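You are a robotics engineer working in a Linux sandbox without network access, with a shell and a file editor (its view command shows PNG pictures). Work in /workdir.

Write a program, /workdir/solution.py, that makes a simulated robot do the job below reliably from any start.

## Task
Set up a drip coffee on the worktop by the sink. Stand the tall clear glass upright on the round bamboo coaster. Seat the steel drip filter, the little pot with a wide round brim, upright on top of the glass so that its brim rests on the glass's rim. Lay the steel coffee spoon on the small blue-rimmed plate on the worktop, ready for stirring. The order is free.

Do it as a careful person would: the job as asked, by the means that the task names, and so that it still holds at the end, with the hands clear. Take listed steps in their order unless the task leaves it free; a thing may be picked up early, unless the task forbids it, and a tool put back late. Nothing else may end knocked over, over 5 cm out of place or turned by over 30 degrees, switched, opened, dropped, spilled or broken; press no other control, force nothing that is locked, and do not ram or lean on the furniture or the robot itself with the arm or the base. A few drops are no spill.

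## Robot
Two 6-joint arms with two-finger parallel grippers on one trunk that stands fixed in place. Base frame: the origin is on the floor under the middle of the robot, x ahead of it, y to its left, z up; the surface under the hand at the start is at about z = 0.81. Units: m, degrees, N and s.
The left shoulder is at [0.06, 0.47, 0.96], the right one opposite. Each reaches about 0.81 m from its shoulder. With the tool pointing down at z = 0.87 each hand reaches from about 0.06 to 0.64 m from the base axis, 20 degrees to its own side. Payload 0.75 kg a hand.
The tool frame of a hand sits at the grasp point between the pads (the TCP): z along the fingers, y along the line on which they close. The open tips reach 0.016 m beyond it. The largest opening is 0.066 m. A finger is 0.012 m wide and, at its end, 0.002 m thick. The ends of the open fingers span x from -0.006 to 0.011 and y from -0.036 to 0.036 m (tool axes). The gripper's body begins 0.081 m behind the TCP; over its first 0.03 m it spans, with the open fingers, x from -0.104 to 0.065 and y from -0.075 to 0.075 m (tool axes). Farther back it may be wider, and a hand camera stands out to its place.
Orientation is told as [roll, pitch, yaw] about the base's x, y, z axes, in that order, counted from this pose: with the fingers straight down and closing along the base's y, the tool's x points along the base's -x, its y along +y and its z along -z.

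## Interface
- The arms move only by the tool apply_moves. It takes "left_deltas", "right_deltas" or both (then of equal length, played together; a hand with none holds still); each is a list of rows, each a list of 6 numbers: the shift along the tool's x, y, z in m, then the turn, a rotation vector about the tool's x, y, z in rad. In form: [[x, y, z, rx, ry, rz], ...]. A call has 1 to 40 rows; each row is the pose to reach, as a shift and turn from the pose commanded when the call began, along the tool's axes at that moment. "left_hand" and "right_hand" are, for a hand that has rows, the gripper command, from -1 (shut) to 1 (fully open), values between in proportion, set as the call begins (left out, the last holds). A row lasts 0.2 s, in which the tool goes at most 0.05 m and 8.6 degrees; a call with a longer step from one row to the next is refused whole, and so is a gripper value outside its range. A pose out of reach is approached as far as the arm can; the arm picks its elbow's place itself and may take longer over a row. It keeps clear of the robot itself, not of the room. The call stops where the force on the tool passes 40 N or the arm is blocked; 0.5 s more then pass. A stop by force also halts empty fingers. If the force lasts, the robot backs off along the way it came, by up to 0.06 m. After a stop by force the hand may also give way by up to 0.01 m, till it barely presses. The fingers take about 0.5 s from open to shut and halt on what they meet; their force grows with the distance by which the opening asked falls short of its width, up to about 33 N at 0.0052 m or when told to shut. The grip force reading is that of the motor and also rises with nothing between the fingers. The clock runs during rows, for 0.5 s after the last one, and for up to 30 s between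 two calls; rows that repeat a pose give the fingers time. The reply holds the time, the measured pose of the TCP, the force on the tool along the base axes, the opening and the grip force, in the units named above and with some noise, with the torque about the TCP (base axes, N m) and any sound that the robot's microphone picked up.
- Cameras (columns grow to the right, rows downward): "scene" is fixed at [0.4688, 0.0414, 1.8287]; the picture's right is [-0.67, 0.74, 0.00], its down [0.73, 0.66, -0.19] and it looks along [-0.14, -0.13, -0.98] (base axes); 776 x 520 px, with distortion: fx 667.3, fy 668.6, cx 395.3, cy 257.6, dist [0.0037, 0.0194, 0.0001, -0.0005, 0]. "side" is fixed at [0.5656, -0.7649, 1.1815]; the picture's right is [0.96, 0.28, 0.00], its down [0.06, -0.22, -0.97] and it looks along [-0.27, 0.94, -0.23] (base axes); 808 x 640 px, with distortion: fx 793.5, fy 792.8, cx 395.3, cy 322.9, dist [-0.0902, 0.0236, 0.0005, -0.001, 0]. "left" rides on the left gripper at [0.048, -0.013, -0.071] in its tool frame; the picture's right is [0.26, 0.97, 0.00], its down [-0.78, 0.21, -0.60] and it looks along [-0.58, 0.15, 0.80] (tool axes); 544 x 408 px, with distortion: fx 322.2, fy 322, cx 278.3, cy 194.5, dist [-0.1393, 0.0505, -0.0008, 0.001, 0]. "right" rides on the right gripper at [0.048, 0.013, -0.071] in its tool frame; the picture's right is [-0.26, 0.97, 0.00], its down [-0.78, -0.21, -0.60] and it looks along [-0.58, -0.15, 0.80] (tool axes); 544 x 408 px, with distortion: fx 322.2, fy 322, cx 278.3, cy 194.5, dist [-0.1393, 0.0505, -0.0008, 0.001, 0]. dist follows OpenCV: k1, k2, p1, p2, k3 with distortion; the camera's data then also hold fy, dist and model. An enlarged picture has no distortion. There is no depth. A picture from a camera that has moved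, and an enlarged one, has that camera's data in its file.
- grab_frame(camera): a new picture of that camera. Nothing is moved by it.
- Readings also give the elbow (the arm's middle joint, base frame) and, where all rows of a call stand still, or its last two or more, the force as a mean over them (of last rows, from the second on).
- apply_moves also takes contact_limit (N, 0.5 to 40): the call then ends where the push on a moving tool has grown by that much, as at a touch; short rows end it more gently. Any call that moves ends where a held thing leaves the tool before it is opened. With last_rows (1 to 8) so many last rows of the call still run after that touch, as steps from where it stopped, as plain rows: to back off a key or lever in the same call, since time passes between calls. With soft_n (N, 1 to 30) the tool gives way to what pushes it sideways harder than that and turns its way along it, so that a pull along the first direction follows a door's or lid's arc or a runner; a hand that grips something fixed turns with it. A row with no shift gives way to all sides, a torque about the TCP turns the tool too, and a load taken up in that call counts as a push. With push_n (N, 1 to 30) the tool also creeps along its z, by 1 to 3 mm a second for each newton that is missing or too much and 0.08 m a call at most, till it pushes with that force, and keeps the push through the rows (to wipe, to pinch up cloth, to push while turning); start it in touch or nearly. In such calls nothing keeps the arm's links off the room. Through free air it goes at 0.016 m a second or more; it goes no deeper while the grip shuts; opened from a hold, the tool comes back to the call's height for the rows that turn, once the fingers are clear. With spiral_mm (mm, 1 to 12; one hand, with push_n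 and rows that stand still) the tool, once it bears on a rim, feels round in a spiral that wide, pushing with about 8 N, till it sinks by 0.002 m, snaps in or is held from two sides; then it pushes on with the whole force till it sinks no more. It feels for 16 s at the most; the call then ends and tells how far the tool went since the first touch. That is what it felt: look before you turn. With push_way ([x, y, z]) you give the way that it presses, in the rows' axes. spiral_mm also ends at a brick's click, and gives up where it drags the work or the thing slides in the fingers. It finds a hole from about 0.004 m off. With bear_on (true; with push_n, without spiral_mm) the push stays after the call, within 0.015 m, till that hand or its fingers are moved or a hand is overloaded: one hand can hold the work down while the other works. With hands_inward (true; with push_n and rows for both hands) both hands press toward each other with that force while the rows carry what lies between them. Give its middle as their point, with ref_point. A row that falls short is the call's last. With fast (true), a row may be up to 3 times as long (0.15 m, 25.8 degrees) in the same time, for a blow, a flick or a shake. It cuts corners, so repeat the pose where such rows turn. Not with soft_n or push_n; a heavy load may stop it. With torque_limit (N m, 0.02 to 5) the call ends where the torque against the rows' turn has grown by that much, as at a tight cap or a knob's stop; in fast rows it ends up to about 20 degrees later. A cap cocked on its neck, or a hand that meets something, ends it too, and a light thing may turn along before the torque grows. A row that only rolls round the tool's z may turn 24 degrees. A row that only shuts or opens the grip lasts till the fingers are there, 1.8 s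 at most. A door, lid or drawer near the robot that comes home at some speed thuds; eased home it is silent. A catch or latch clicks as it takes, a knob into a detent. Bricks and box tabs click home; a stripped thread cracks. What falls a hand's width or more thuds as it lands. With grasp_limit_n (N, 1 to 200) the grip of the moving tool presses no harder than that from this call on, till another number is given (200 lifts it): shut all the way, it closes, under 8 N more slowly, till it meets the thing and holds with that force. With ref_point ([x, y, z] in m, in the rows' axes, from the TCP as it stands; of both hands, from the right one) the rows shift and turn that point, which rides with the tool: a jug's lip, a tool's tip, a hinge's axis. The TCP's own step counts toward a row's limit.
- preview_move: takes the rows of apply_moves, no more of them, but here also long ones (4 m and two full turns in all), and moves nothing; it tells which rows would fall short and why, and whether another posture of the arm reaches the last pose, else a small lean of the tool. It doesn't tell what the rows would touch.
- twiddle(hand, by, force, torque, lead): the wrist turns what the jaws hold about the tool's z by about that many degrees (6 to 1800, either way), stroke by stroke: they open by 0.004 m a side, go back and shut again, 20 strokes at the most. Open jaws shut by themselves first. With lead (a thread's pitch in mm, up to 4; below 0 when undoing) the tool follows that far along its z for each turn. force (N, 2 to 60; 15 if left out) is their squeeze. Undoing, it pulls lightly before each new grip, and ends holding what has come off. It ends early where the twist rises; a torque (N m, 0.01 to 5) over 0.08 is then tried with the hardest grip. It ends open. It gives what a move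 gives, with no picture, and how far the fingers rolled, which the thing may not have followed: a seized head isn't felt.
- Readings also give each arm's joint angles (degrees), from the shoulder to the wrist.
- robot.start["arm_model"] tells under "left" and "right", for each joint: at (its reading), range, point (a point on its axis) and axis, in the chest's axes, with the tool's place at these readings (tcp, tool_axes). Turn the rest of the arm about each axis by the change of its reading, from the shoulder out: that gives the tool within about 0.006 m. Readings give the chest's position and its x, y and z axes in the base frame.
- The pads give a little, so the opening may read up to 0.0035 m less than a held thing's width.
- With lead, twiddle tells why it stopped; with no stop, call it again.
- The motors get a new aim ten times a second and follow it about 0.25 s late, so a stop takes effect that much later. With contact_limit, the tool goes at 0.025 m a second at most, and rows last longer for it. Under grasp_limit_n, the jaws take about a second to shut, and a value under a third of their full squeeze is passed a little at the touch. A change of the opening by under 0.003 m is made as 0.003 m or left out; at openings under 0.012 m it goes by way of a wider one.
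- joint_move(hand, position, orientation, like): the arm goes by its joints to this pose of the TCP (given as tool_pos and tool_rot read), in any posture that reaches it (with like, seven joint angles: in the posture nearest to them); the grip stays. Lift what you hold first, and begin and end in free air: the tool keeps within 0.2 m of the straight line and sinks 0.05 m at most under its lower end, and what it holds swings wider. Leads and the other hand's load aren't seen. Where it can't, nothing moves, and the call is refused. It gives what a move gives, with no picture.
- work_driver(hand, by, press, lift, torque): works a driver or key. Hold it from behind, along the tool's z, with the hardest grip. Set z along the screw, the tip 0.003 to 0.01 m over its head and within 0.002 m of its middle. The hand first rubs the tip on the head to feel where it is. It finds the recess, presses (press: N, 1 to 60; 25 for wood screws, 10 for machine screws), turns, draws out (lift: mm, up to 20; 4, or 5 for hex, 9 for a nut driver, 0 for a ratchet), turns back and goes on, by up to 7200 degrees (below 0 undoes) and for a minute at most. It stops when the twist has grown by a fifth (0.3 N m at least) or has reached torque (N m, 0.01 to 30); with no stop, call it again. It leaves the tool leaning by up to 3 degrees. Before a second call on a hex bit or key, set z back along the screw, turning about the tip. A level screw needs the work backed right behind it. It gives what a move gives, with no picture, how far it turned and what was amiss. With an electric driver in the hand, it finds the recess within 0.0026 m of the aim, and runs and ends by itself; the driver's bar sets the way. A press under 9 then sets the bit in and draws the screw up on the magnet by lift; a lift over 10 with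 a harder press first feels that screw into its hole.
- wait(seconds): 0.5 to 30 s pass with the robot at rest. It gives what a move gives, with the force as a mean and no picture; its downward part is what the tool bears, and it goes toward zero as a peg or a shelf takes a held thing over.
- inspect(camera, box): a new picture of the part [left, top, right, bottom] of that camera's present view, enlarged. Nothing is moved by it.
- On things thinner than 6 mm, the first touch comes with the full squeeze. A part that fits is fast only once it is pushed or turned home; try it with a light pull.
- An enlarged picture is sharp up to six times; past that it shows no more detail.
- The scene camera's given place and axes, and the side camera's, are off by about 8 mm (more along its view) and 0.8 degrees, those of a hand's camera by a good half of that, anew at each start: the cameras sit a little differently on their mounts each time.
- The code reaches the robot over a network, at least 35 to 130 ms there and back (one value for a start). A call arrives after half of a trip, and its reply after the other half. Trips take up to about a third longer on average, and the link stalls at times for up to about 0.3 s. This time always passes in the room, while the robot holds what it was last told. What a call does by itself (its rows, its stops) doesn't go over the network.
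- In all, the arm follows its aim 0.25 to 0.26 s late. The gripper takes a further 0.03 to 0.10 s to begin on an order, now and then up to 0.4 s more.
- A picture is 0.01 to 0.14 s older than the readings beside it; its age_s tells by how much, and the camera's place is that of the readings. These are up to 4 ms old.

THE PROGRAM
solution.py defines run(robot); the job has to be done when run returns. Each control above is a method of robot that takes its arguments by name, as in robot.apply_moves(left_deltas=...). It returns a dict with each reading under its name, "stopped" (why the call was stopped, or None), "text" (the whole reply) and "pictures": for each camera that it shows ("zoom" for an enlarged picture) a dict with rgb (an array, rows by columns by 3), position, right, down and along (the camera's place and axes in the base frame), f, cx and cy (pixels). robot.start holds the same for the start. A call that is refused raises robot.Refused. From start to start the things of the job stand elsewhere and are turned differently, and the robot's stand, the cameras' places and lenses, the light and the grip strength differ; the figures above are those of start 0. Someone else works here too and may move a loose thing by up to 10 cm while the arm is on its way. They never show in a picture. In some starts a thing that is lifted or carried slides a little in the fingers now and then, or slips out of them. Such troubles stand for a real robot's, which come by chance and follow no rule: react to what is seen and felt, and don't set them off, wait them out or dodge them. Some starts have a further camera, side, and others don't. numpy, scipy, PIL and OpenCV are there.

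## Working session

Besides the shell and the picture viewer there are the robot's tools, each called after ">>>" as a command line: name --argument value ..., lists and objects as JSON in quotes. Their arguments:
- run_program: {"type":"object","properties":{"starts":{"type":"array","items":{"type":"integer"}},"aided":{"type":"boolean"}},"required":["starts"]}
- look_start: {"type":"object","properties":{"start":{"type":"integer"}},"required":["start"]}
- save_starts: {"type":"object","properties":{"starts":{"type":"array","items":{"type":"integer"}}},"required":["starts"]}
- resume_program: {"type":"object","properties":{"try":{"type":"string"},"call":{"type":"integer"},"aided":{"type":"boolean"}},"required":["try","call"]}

Start 0 reads:
clock: 0.0
left_tool_pos: [0.2683, 0.1113, 1.0722]
left_tool_rot: [0.7, 0.3, -0.1]
left_ft_force: [0.4, -0.9, -0.6]
left_moment: [0.02, 0.0, -0.01]
left_opening: 0.0659
left_finger_force: 0.1
left_joint angles: [59.9, 11.7, 0.0, 72.6, 0.0, 96.6, 59.8]
left_elbow: [0.1201, 0.3672, 1.2421]
right_tool_pos: [0.3028, -0.1837, 1.0732]
right_tool_rot: [-0.4, 0.4, 0.1]
right_ft_force: [0.1, 0.4, 0.9]
right_moment: [0.0, -0.02, -0.03]
right_opening: 0.0659
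right_finger_force: 0.0
right_joint angles: [49.7, 3.6, 0.0, 83.2, 0.0, 93.9, 49.6]
right_elbow: [0.1099, -0.411, 1.2561]
chest position: [-0.0, -0.0002, 0.96]
chest axes: [[1.0, -0.0002, 0.0], [0.0002, 1.0, 0.0], [0.0, 0.0, 1.0]]
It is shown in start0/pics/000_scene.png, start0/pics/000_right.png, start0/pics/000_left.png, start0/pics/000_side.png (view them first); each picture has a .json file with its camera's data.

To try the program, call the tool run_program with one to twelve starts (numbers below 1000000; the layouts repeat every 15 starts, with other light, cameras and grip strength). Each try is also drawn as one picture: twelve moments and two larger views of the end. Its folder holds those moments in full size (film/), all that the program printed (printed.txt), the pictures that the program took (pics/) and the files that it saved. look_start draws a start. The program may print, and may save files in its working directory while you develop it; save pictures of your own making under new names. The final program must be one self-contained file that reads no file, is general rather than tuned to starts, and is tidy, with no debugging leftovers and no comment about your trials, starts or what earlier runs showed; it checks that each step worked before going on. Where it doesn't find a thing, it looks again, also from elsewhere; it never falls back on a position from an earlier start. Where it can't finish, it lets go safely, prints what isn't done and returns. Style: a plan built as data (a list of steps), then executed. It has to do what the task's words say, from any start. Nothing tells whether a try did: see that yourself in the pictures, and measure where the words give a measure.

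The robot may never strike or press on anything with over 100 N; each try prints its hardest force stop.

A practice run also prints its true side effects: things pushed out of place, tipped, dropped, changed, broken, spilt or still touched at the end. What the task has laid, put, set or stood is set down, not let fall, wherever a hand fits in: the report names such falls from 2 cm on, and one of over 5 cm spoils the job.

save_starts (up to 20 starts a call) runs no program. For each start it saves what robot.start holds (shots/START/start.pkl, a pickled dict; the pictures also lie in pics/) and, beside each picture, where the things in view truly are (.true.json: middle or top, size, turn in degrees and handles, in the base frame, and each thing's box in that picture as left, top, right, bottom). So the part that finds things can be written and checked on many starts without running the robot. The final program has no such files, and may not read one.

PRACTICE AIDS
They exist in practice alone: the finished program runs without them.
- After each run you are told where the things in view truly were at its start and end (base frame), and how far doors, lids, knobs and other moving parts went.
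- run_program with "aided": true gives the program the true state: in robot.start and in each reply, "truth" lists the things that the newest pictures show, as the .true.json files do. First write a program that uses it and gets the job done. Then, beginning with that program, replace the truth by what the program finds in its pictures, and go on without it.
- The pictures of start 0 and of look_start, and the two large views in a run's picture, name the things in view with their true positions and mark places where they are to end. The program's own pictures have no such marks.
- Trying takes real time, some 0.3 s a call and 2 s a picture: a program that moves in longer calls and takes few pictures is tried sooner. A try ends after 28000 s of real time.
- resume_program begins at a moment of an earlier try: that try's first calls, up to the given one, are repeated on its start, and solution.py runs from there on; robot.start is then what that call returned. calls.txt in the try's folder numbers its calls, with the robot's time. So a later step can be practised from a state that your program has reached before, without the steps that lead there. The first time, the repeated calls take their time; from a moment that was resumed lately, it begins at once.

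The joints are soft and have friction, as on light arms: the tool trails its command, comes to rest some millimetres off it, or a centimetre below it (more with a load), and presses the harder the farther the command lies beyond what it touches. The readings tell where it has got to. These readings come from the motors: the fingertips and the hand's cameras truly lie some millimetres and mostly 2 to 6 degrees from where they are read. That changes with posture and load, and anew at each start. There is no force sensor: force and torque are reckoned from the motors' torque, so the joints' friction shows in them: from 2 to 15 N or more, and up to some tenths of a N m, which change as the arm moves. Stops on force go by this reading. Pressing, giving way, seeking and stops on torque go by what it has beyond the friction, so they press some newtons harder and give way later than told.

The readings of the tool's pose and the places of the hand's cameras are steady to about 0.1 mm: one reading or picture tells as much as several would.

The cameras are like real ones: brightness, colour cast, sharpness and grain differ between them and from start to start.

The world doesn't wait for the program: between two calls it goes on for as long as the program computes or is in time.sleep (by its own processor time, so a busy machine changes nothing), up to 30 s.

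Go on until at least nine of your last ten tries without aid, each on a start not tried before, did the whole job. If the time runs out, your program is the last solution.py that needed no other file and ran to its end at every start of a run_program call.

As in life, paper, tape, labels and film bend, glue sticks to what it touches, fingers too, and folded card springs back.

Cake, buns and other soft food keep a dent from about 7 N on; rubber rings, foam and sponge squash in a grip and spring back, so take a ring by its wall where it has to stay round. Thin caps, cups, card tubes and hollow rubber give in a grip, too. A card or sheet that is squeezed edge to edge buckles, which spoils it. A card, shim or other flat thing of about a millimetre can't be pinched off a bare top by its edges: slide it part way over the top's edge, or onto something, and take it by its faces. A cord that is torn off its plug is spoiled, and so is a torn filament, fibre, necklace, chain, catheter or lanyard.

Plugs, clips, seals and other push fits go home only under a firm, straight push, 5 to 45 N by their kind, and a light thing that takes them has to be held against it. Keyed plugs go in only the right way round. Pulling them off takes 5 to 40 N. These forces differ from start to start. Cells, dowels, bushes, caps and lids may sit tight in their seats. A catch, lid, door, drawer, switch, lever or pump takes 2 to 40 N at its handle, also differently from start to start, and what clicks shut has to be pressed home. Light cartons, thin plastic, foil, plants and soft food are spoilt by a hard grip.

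```bash
cd /workdir; ls -laR . | head -50; nproc; python3 -V; python3 -c "import cv2, scipy, numpy; print(cv2.__version__, scipy.__version__, numpy.__version__)"; pip list 2>/dev/null
```

```text
.:
total 16
drwxr-xr-x  4 agent agent 4096 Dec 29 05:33 .
drwxr-xr-x 22 root  root  4096 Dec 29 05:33 ..
drwxr-xr-x  2 agent agent 4096 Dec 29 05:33 pics
drwxr-xr-x  3 agent agent 4096 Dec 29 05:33 start0

./pics:
total 8
drwxr-xr-x 2 agent agent 4096 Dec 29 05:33 .
drwxr-xr-x 4 agent agent 4096 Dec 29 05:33 ..

./start0:
total 12
drwxr-xr-x 3 agent agent 4096 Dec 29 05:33 .
drwxr-xr-x 4 agent agent 4096 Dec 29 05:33 ..
drwxr-xr-x 2 agent agent 4096 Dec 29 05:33 pics

./start0/pics:
total 1864
drwxr-xr-x 2 agent agent   4096 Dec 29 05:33 .
drwxr-xr-x 3 agent agent   4096 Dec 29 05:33 ..
-rw-r--r-- 1 agent agent    274 Jan  1  1970 000_left.json
-rw-r--r-- 1 agent agent 354497 Jan  1  1970 000_left.png
-rw-r--r-- 1 agent agent    277 Jan  1  1970 000_right.json
-rw-r--r-- 1 agent agent 295977 Jan  1  1970 000_right.png
-rw-r--r-- 1 agent agent    274 Jan  1  1970 000_scene.json
-rw-r--r-- 1 agent agent 571311 Jan  1  1970 000_scene.png
-rw-r--r-- 1 agent agent    275 Jan  1  1970 000_side.json
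-rw-r--r-- 1 agent agent 652848 Jan  1  1970 000_side.png
2
Python 3.13.15
4.12.0 1.16.1 2.3.5
```

View /workdir/start0/pics/000_scene.png

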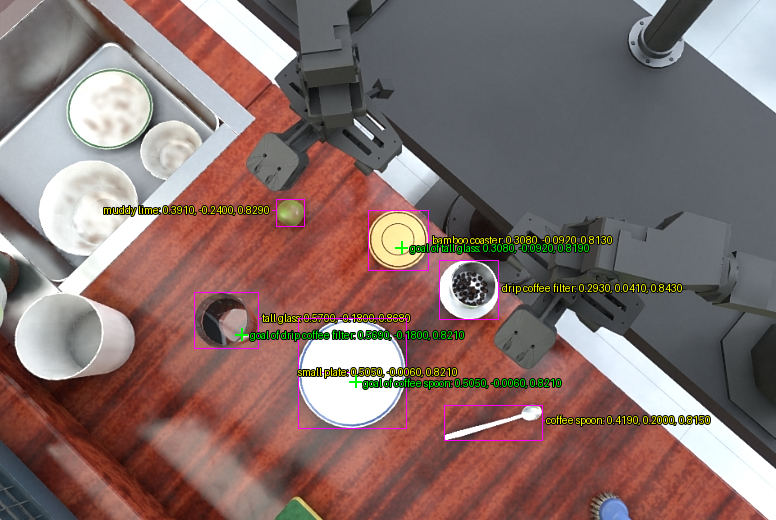

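View /workdir/start0/pics/000_side.png

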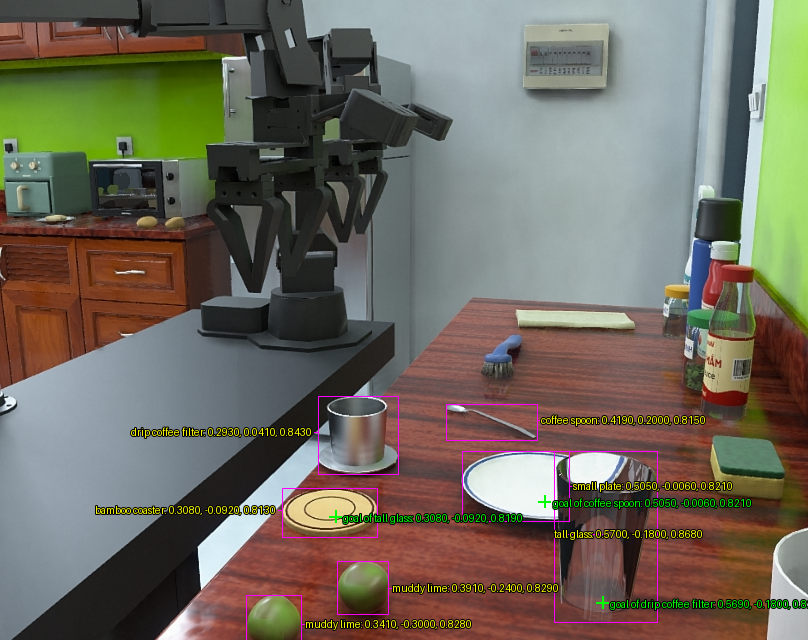

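View /workdir/start0/pics/000_left.png

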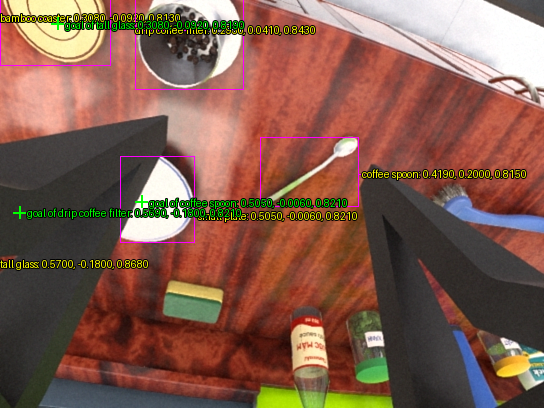

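View /workdir/start0/pics/000_right.png

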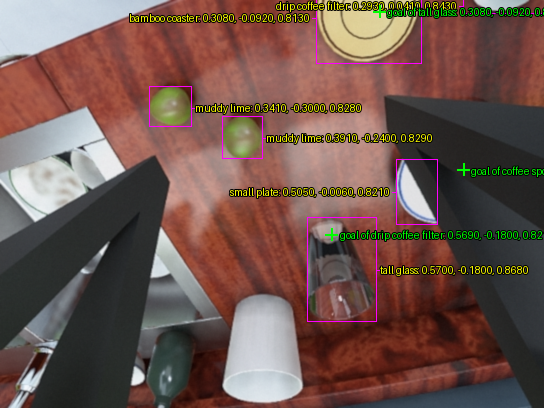

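>>> save_starts --starts '[0,1,2,3,4,5,6,7,8,9,10,11,12,13,14,15,16,17,18,19]'

```text
shots/0: start.pkl, pics/000_scene.true.json, pics/000_right.true.json, pics/000_left.true.json, pics/000_side.true.json
shots/1: start.pkl, pics/000_scene.true.json, pics/000_right.true.json, pics/000_left.true.json, pics/000_side.true.json
shots/2: start.pkl, pics/000_scene.true.json, pics/000_right.true.json, pics/000_left.true.json, pics/000_side.true.json
shots/3: start.pkl, pics/000_scene.true.json, pics/000_right.true.json, pics/000_left.true.json, pics/000_side.true.json
shots/4: start.pkl, pics/000_scene.true.json, pics/000_right.true.json, pics/000_left.true.json, pics/000_side.true.json
shots/5: start.pkl, pics/000_scene.true.json, pics/000_right.true.json, pics/000_left.true.json, pics/000_side.true.json
shots/6: start.pkl, pics/000_scene.true.json, pics/000_right.true.json, pics/000_left.true.json, pics/000_side.true.json
shots/7: start.pkl, pics/000_scene.true.json, pics/000_right.true.json, pics/000_left.true.json, pics/000_side.true.json
shots/8: start.pkl, pics/000_scene.true.json, pics/000_right.true.json, pics/000_left.true.json, pics/000_side.true.json
shots/9: start.pkl, pics/000_scene.true.json, pics/000_right.true.json, pics/000_left.true.json, pics/000_side.true.json
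shots/10: start.pkl, pics/000_scene.true.json, pics/000_right.true.json, pics/000_left.true.json, pics/000_side.true.json
shots/11: start.pkl, pics/000_scene.true.json, pics/000_right.true.json, pics/000_left.true.json, pics/000_side.true.json
shots/12: start.pkl, pics/000_scene.true.json, pics/000_right.true.json, pics/000_left.true.json, pics/000_side.true.json
shots/13: start.pkl, pics/000_scene.true.json, pics/000_right.true.json, pics/000_left.true.json, pics/000_side.true.json
shots/14: start.pkl, pics/000_scene.true.json, pics/000_right.true.json, pics/000_left.true.json, pics/000_side.true.json
shots/15: start.pkl, pics/000_scene.true.json, pics/000_right.true.json, pics/000_left.true.json, pics/000_side.true.json
shots/16: start.pkl, pics/000_scene.true.json, pics/000_right.true.json, pics/000_left.true.json, pics/000_side.true.json
shots/17: start.pkl, pics/000_scene.true.json, pics/000_right.true.json, pics/000_left.true.json, pics/000_side.true.json
shots/18: start.pkl, pics/000_scene.true.json, pics/000_right.true.json, pics/000_left.true.json, pics/000_side.true.json
shots/19: start.pkl, pics/000_scene.true.json, pics/000_right.true.json, pics/000_left.true.json, pics/000_side.true.json
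```

```bash
cd /workdir; cat start0/pics/*.json; ls -R shots | head -40
```

```text
{"position": [0.2206, 0.098, 1.1434], "right": [-0.254, 0.9671, 0.0131], "down": [0.7795, 0.1967, 0.5948], "along": [0.5726, 0.1613, -0.8037], "f": 322.2, "cx": 278.3, "cy": 194.5, "fy": 322.0, "dist": [-0.1393, 0.0505, -0.0008, 0.001, 0], "model": "radial", "age_s": 0.052}{"position": [0.2555, -0.1703, 1.1436], "right": [0.2559, 0.9667, -0.009], "down": [0.7793, -0.2007, 0.5936], "along": [0.572, -0.1589, -0.8047], "f": 322.2, "cx": 278.3, "cy": 194.5, "fy": 322.0, "dist": [-0.1393, 0.0505, -0.0008, 0.001, 0], "model": "radial", "age_s": 0.029}{"position": [0.4688, 0.0414, 1.8287], "right": [-0.6737, 0.739, 0.0], "down": [0.7259, 0.6618, -0.1875], "along": [-0.1386, -0.1263, -0.9823], "f": 667.3, "cx": 395.3, "cy": 257.6, "fy": 668.6, "dist": [0.0037, 0.0194, 0.0001, -0.0005, 0], "model": "radial", "age_s": 0.05}{"position": [0.5656, -0.7649, 1.1815], "right": [0.9602, 0.2793, 0.0], "down": [0.063, -0.2165, -0.9742], "along": [-0.2721, 0.9355, -0.2255], "f": 793.5, "cx": 395.3, "cy": 322.9, "fy": 792.8, "dist": [-0.0902, 0.0236, 0.0005, -0.001, 0], "model": "radial", "age_s": 0.088}shots:
0
1
10
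11
12
13
14
15
16
17
18
19
2
3
4
5
6
7
8
9

shots/0:
pics
start.pkl

shots/0/pics:
000_left.json
000_left.png
000_left.true.json
000_right.json
000_right.png
000_right.true.json
000_scene.json
000_scene.png
000_scene.true.json
000_side.json
000_side.png
000_side.true.json
```

```bash
cd /workdir; cat shots/0/pics/000_scene.true.json; echo; python3 -c "
import pickle,numpy as np
s=pickle.load(open('shots/0/start.pkl','rb'))
def show(d,ind=0):
    for k,v in d.items():
        if isinstance(v,dict):
            print(' '*ind+k+':'); show(v,ind+2)
        elif isinstance(v,np.ndarray) and v.size>20: print(' '*ind+k,v.shape,v.dtype)
        else: print(' '*ind+k,repr(v))
show(s)
"
```

```text
{"time_s": 0.0, "things": [{"name": "tall glass", "centre": [0.57, -0.18, 0.868], "size": [0.074, 0.075, 0.115], "yaw": 31.0, "tilt": 0, "foot_top_z": [0.81, 0.925], "box": [194, 292, 258, 348]}, {"name": "bamboo coaster", "centre": [0.308, -0.092, 0.813], "size": [0.094, 0.094, 0.006], "yaw": 112.0, "tilt": 0, "foot_top_z": [0.81, 0.816], "box": [368, 210, 428, 270]}, {"name": "drip coffee filter", "centre": [0.293, 0.041, 0.843], "size": [0.092, 0.092, 0.066], "yaw": -162.0, "tilt": 0, "foot_top_z": [0.81, 0.876], "box": [439, 260, 498, 319]}, {"name": "coffee spoon", "centre": [0.419, 0.2, 0.815], "size": [0.15, 0.022, 0.01], "yaw": 148.0, "tilt": 0, "foot_top_z": [0.81, 0.82], "box": [444, 405, 542, 440]}, {"name": "small plate", "centre": [0.505, -0.006, 0.821], "size": [0.16, 0.152, 0.023], "yaw": -4.0, "tilt": 0, "foot_top_z": [0.81, 0.833], "box": [298, 318, 406, 428]}, {"name": "muddy lime", "centre": [0.391, -0.24, 0.829], "size": [0.041, 0.041, 0.037], "yaw": -90.0, "tilt": 0, "foot_top_z": [0.81, 0.847], "box": [276, 199, 304, 226]}, {"name": "muddy lime", "centre": [0.341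, -0.3, 0.828], "size": [0.039, 0.039, 0.035], "yaw": -90.0, "tilt": 0, "foot_top_z": [0.81, 0.845]}]}
stopped None
text 'clock: 0.0\nleft_tool_pos: [0.2683, 0.1113, 1.0722]\nleft_tool_rot: [0.7, 0.3, -0.1]\nleft_ft_force: [0.4, -0.9, -0.6]\nleft_moment: [0.02, 0.0, -0.01]\nleft_opening: 0.0659\nleft_finger_force: 0.1\nleft_joint angles: [59.9, 11.7, 0.0, 72.6, 0.0, 96.6, 59.8]\nleft_elbow: [0.1201, 0.3672, 1.2421]\nright_tool_pos: [0.3028, -0.1837, 1.0732]\nright_tool_rot: [-0.4, 0.4, 0.1]\nright_ft_force: [0.1, 0.4, 0.9]\nright_moment: [0.0, -0.02, -0.03]\nright_opening: 0.0659\nright_finger_force: 0.0\nright_joint angles: [49.7, 3.6, 0.0, 83.2, 0.0, 93.9, 49.6]\nright_elbow: [0.1099, -0.411, 1.2561]\nchest position: [-0.0, -0.0002, 0.96]\nchest axes: [[1.0, -0.0002, 0.0], [0.0002, 1.0, 0.0], [0.0, 0.0, 1.0]]'
clock 0.0
left_tool_pos [0.2683, 0.1113, 1.0722]
left_tool_rot [0.7, 0.3, -0.1]
left_ft_force [0.4, -0.9, -0.6]
left_moment [0.02, 0.0, -0.01]
left_opening 0.0659
left_finger_force 0.1
left_joint angles [59.9, 11.7, 0.0, 72.6, 0.0, 96.6, 59.8]
left_elbow [0.1201, 0.3672, 1.2421]
right_tool_pos [0.3028, -0.1837, 1.0732]
right_tool_rot [-0.4, 0.4, 0.1]
right_ft_force [0.1, 0.4, 0.9]
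right_moment [0.0, -0.02, -0.03]
right_opening 0.0659
right_finger_force 0.0
right_joint angles [49.7, 3.6, 0.0, 83.2, 0.0, 93.9, 49.6]
right_elbow [0.1099, -0.411, 1.2561]
chest position [-0.0, -0.0002, 0.96]
chest axes [[1.0, -0.0002, 0.0], [0.0002, 1.0, 0.0], [0.0, 0.0, 1.0]]
pictures:
  scene:
    position array([0.4688, 0.0414, 1.8287])
    right array([-0.6737,  0.739 ,  0.    ])
    down array([ 0.7259,  0.6618, -0.1875])
    along array([-0.1386, -0.1263, -0.9823])
    f 667.3
    cx 395.3
    cy 257.6
    fy 668.6
    dist array([ 0.0037,  0.0194,  0.0001, -0.0005,  0.    ])
    model 'radial'
    age_s 0.05
    rgb (520, 776, 3) uint8
  right:
    position array([ 0.2555, -0.1703,  1.1436])
    right array([ 0.2559,  0.9667, -0.009 ])
    down array([ 0.7793, -0.2007,  0.5936])
    along array([ 0.572 , -0.1589, -0.8047])
    f 322.2
    cx 278.3
    cy 194.5
    fy 322.0
    dist array([-0.1393,  0.0505, -0.0008,  0.001 ,  0.    ])
    model 'radial'
    age_s 0.029
    rgb (408, 544, 3) uint8
  left:
    position array([0.2206, 0.098 , 1.1434])
    right array([-0.254 ,  0.9671,  0.0131])
    down array([0.7795, 0.1967, 0.5948])
    along array([ 0.5726,  0.1613, -0.8037])
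    f 322.2
    cx 278.3
    cy 194.5
    fy 322.0
    dist array([-0.1393,  0.0505, -0.0008,  0.001 ,  0.    ])
    model 'radial'
    age_s 0.052
    rgb (408, 544, 3) uint8
  side:
    position array([ 0.5656, -0.7649,  1.1815])
    right array([0.9602, 0.2793, 0.    ])
    down array([ 0.063 , -0.2165, -0.9742])
    along array([-0.2721,  0.9355, -0.2255])
    f 793.5
    cx 395.3
    cy 322.9
    fy 792.8
    dist array([-0.0902,  0.0236,  0.0005, -0.001 ,  0.    ])
    model 'radial'
    age_s 0.088
    rgb (640, 808, 3) uint8
arm_model:
  left:
    at [59.88, 11.66, 0.0, 72.56, -0.02, 96.56, 59.77]
    range [[-175.0, 175.0], [-104.0, 70.0], [0.0, 0.0], [2.0, 178.0], [-175.0, 175.0], [-105.0, 126.0], [-175.0, 175.0]]
    point [[0.06, 0.47, -0.048], [0.06, 0.47, 0.0], [0.06, 0.47, 0.0], [0.1197, 0.3671, 0.2818], [0.2196, 0.195, 0.3019], [0.2695, 0.1089, 0.312], [0.2688, 0.1102, 0.2072]]
    axis [[0.0, 0.0, -1.0], [0.8649, 0.5019, 0.0], [0.0, 0.0, 0.0], [0.8649, 0.5019, 0.0], [-0.4993, 0.8606, -0.1007], [0.8649, 0.5019, 0.0003], [0.0067, -0.012, 0.9999]]
    slides [False, False, False, False, False, False, False]
    tcp [0.2682, 0.1113, 0.1122]
    tool_axes [[-1.0, 0.0009, 0.0059], [0.001, 0.9999, 0.012], [-0.0059, 0.012, -0.9999]]
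  right:
    at [49.68, 3.55, 0.0, 83.16, 0.02, 93.89, 49.57]
    range [[-175.0, 175.0], [-104.0, 70.0], [0.0, 0.0], [2.0, 178.0], [-175.0, 175.0], [-105.0, 126.0], [-175.0, 175.0]]
    point [[0.06, -0.47, -0.0481], [0.06, -0.47, 0.0], [0.06, -0.47, 0.0], [0.1105, -0.4105, 0.2957], [0.2397, -0.2583, 0.3072], [0.3043, -0.1822, 0.313], [0.3035, -0.183, 0.2082]]
    axis [[0.0, 0.0, 1.0], [-0.7625, 0.647, 0.0], [0.0, 0.0, 0.0], [-0.7625, 0.647, 0.0], [0.646, 0.7612, 0.0574], [-0.7625, 0.647, 0.0003], [-0.007, -0.0077, -0.9999]]
    slides [False, False, False, False, False, False, False]
    tcp [0.303, -0.1837, 0.1132]
    tool_axes [[-1.0, -0.0012, 0.0062], [-0.0013, 1.0, -0.0077], [-0.0062, -0.0077, -1.0]]
```

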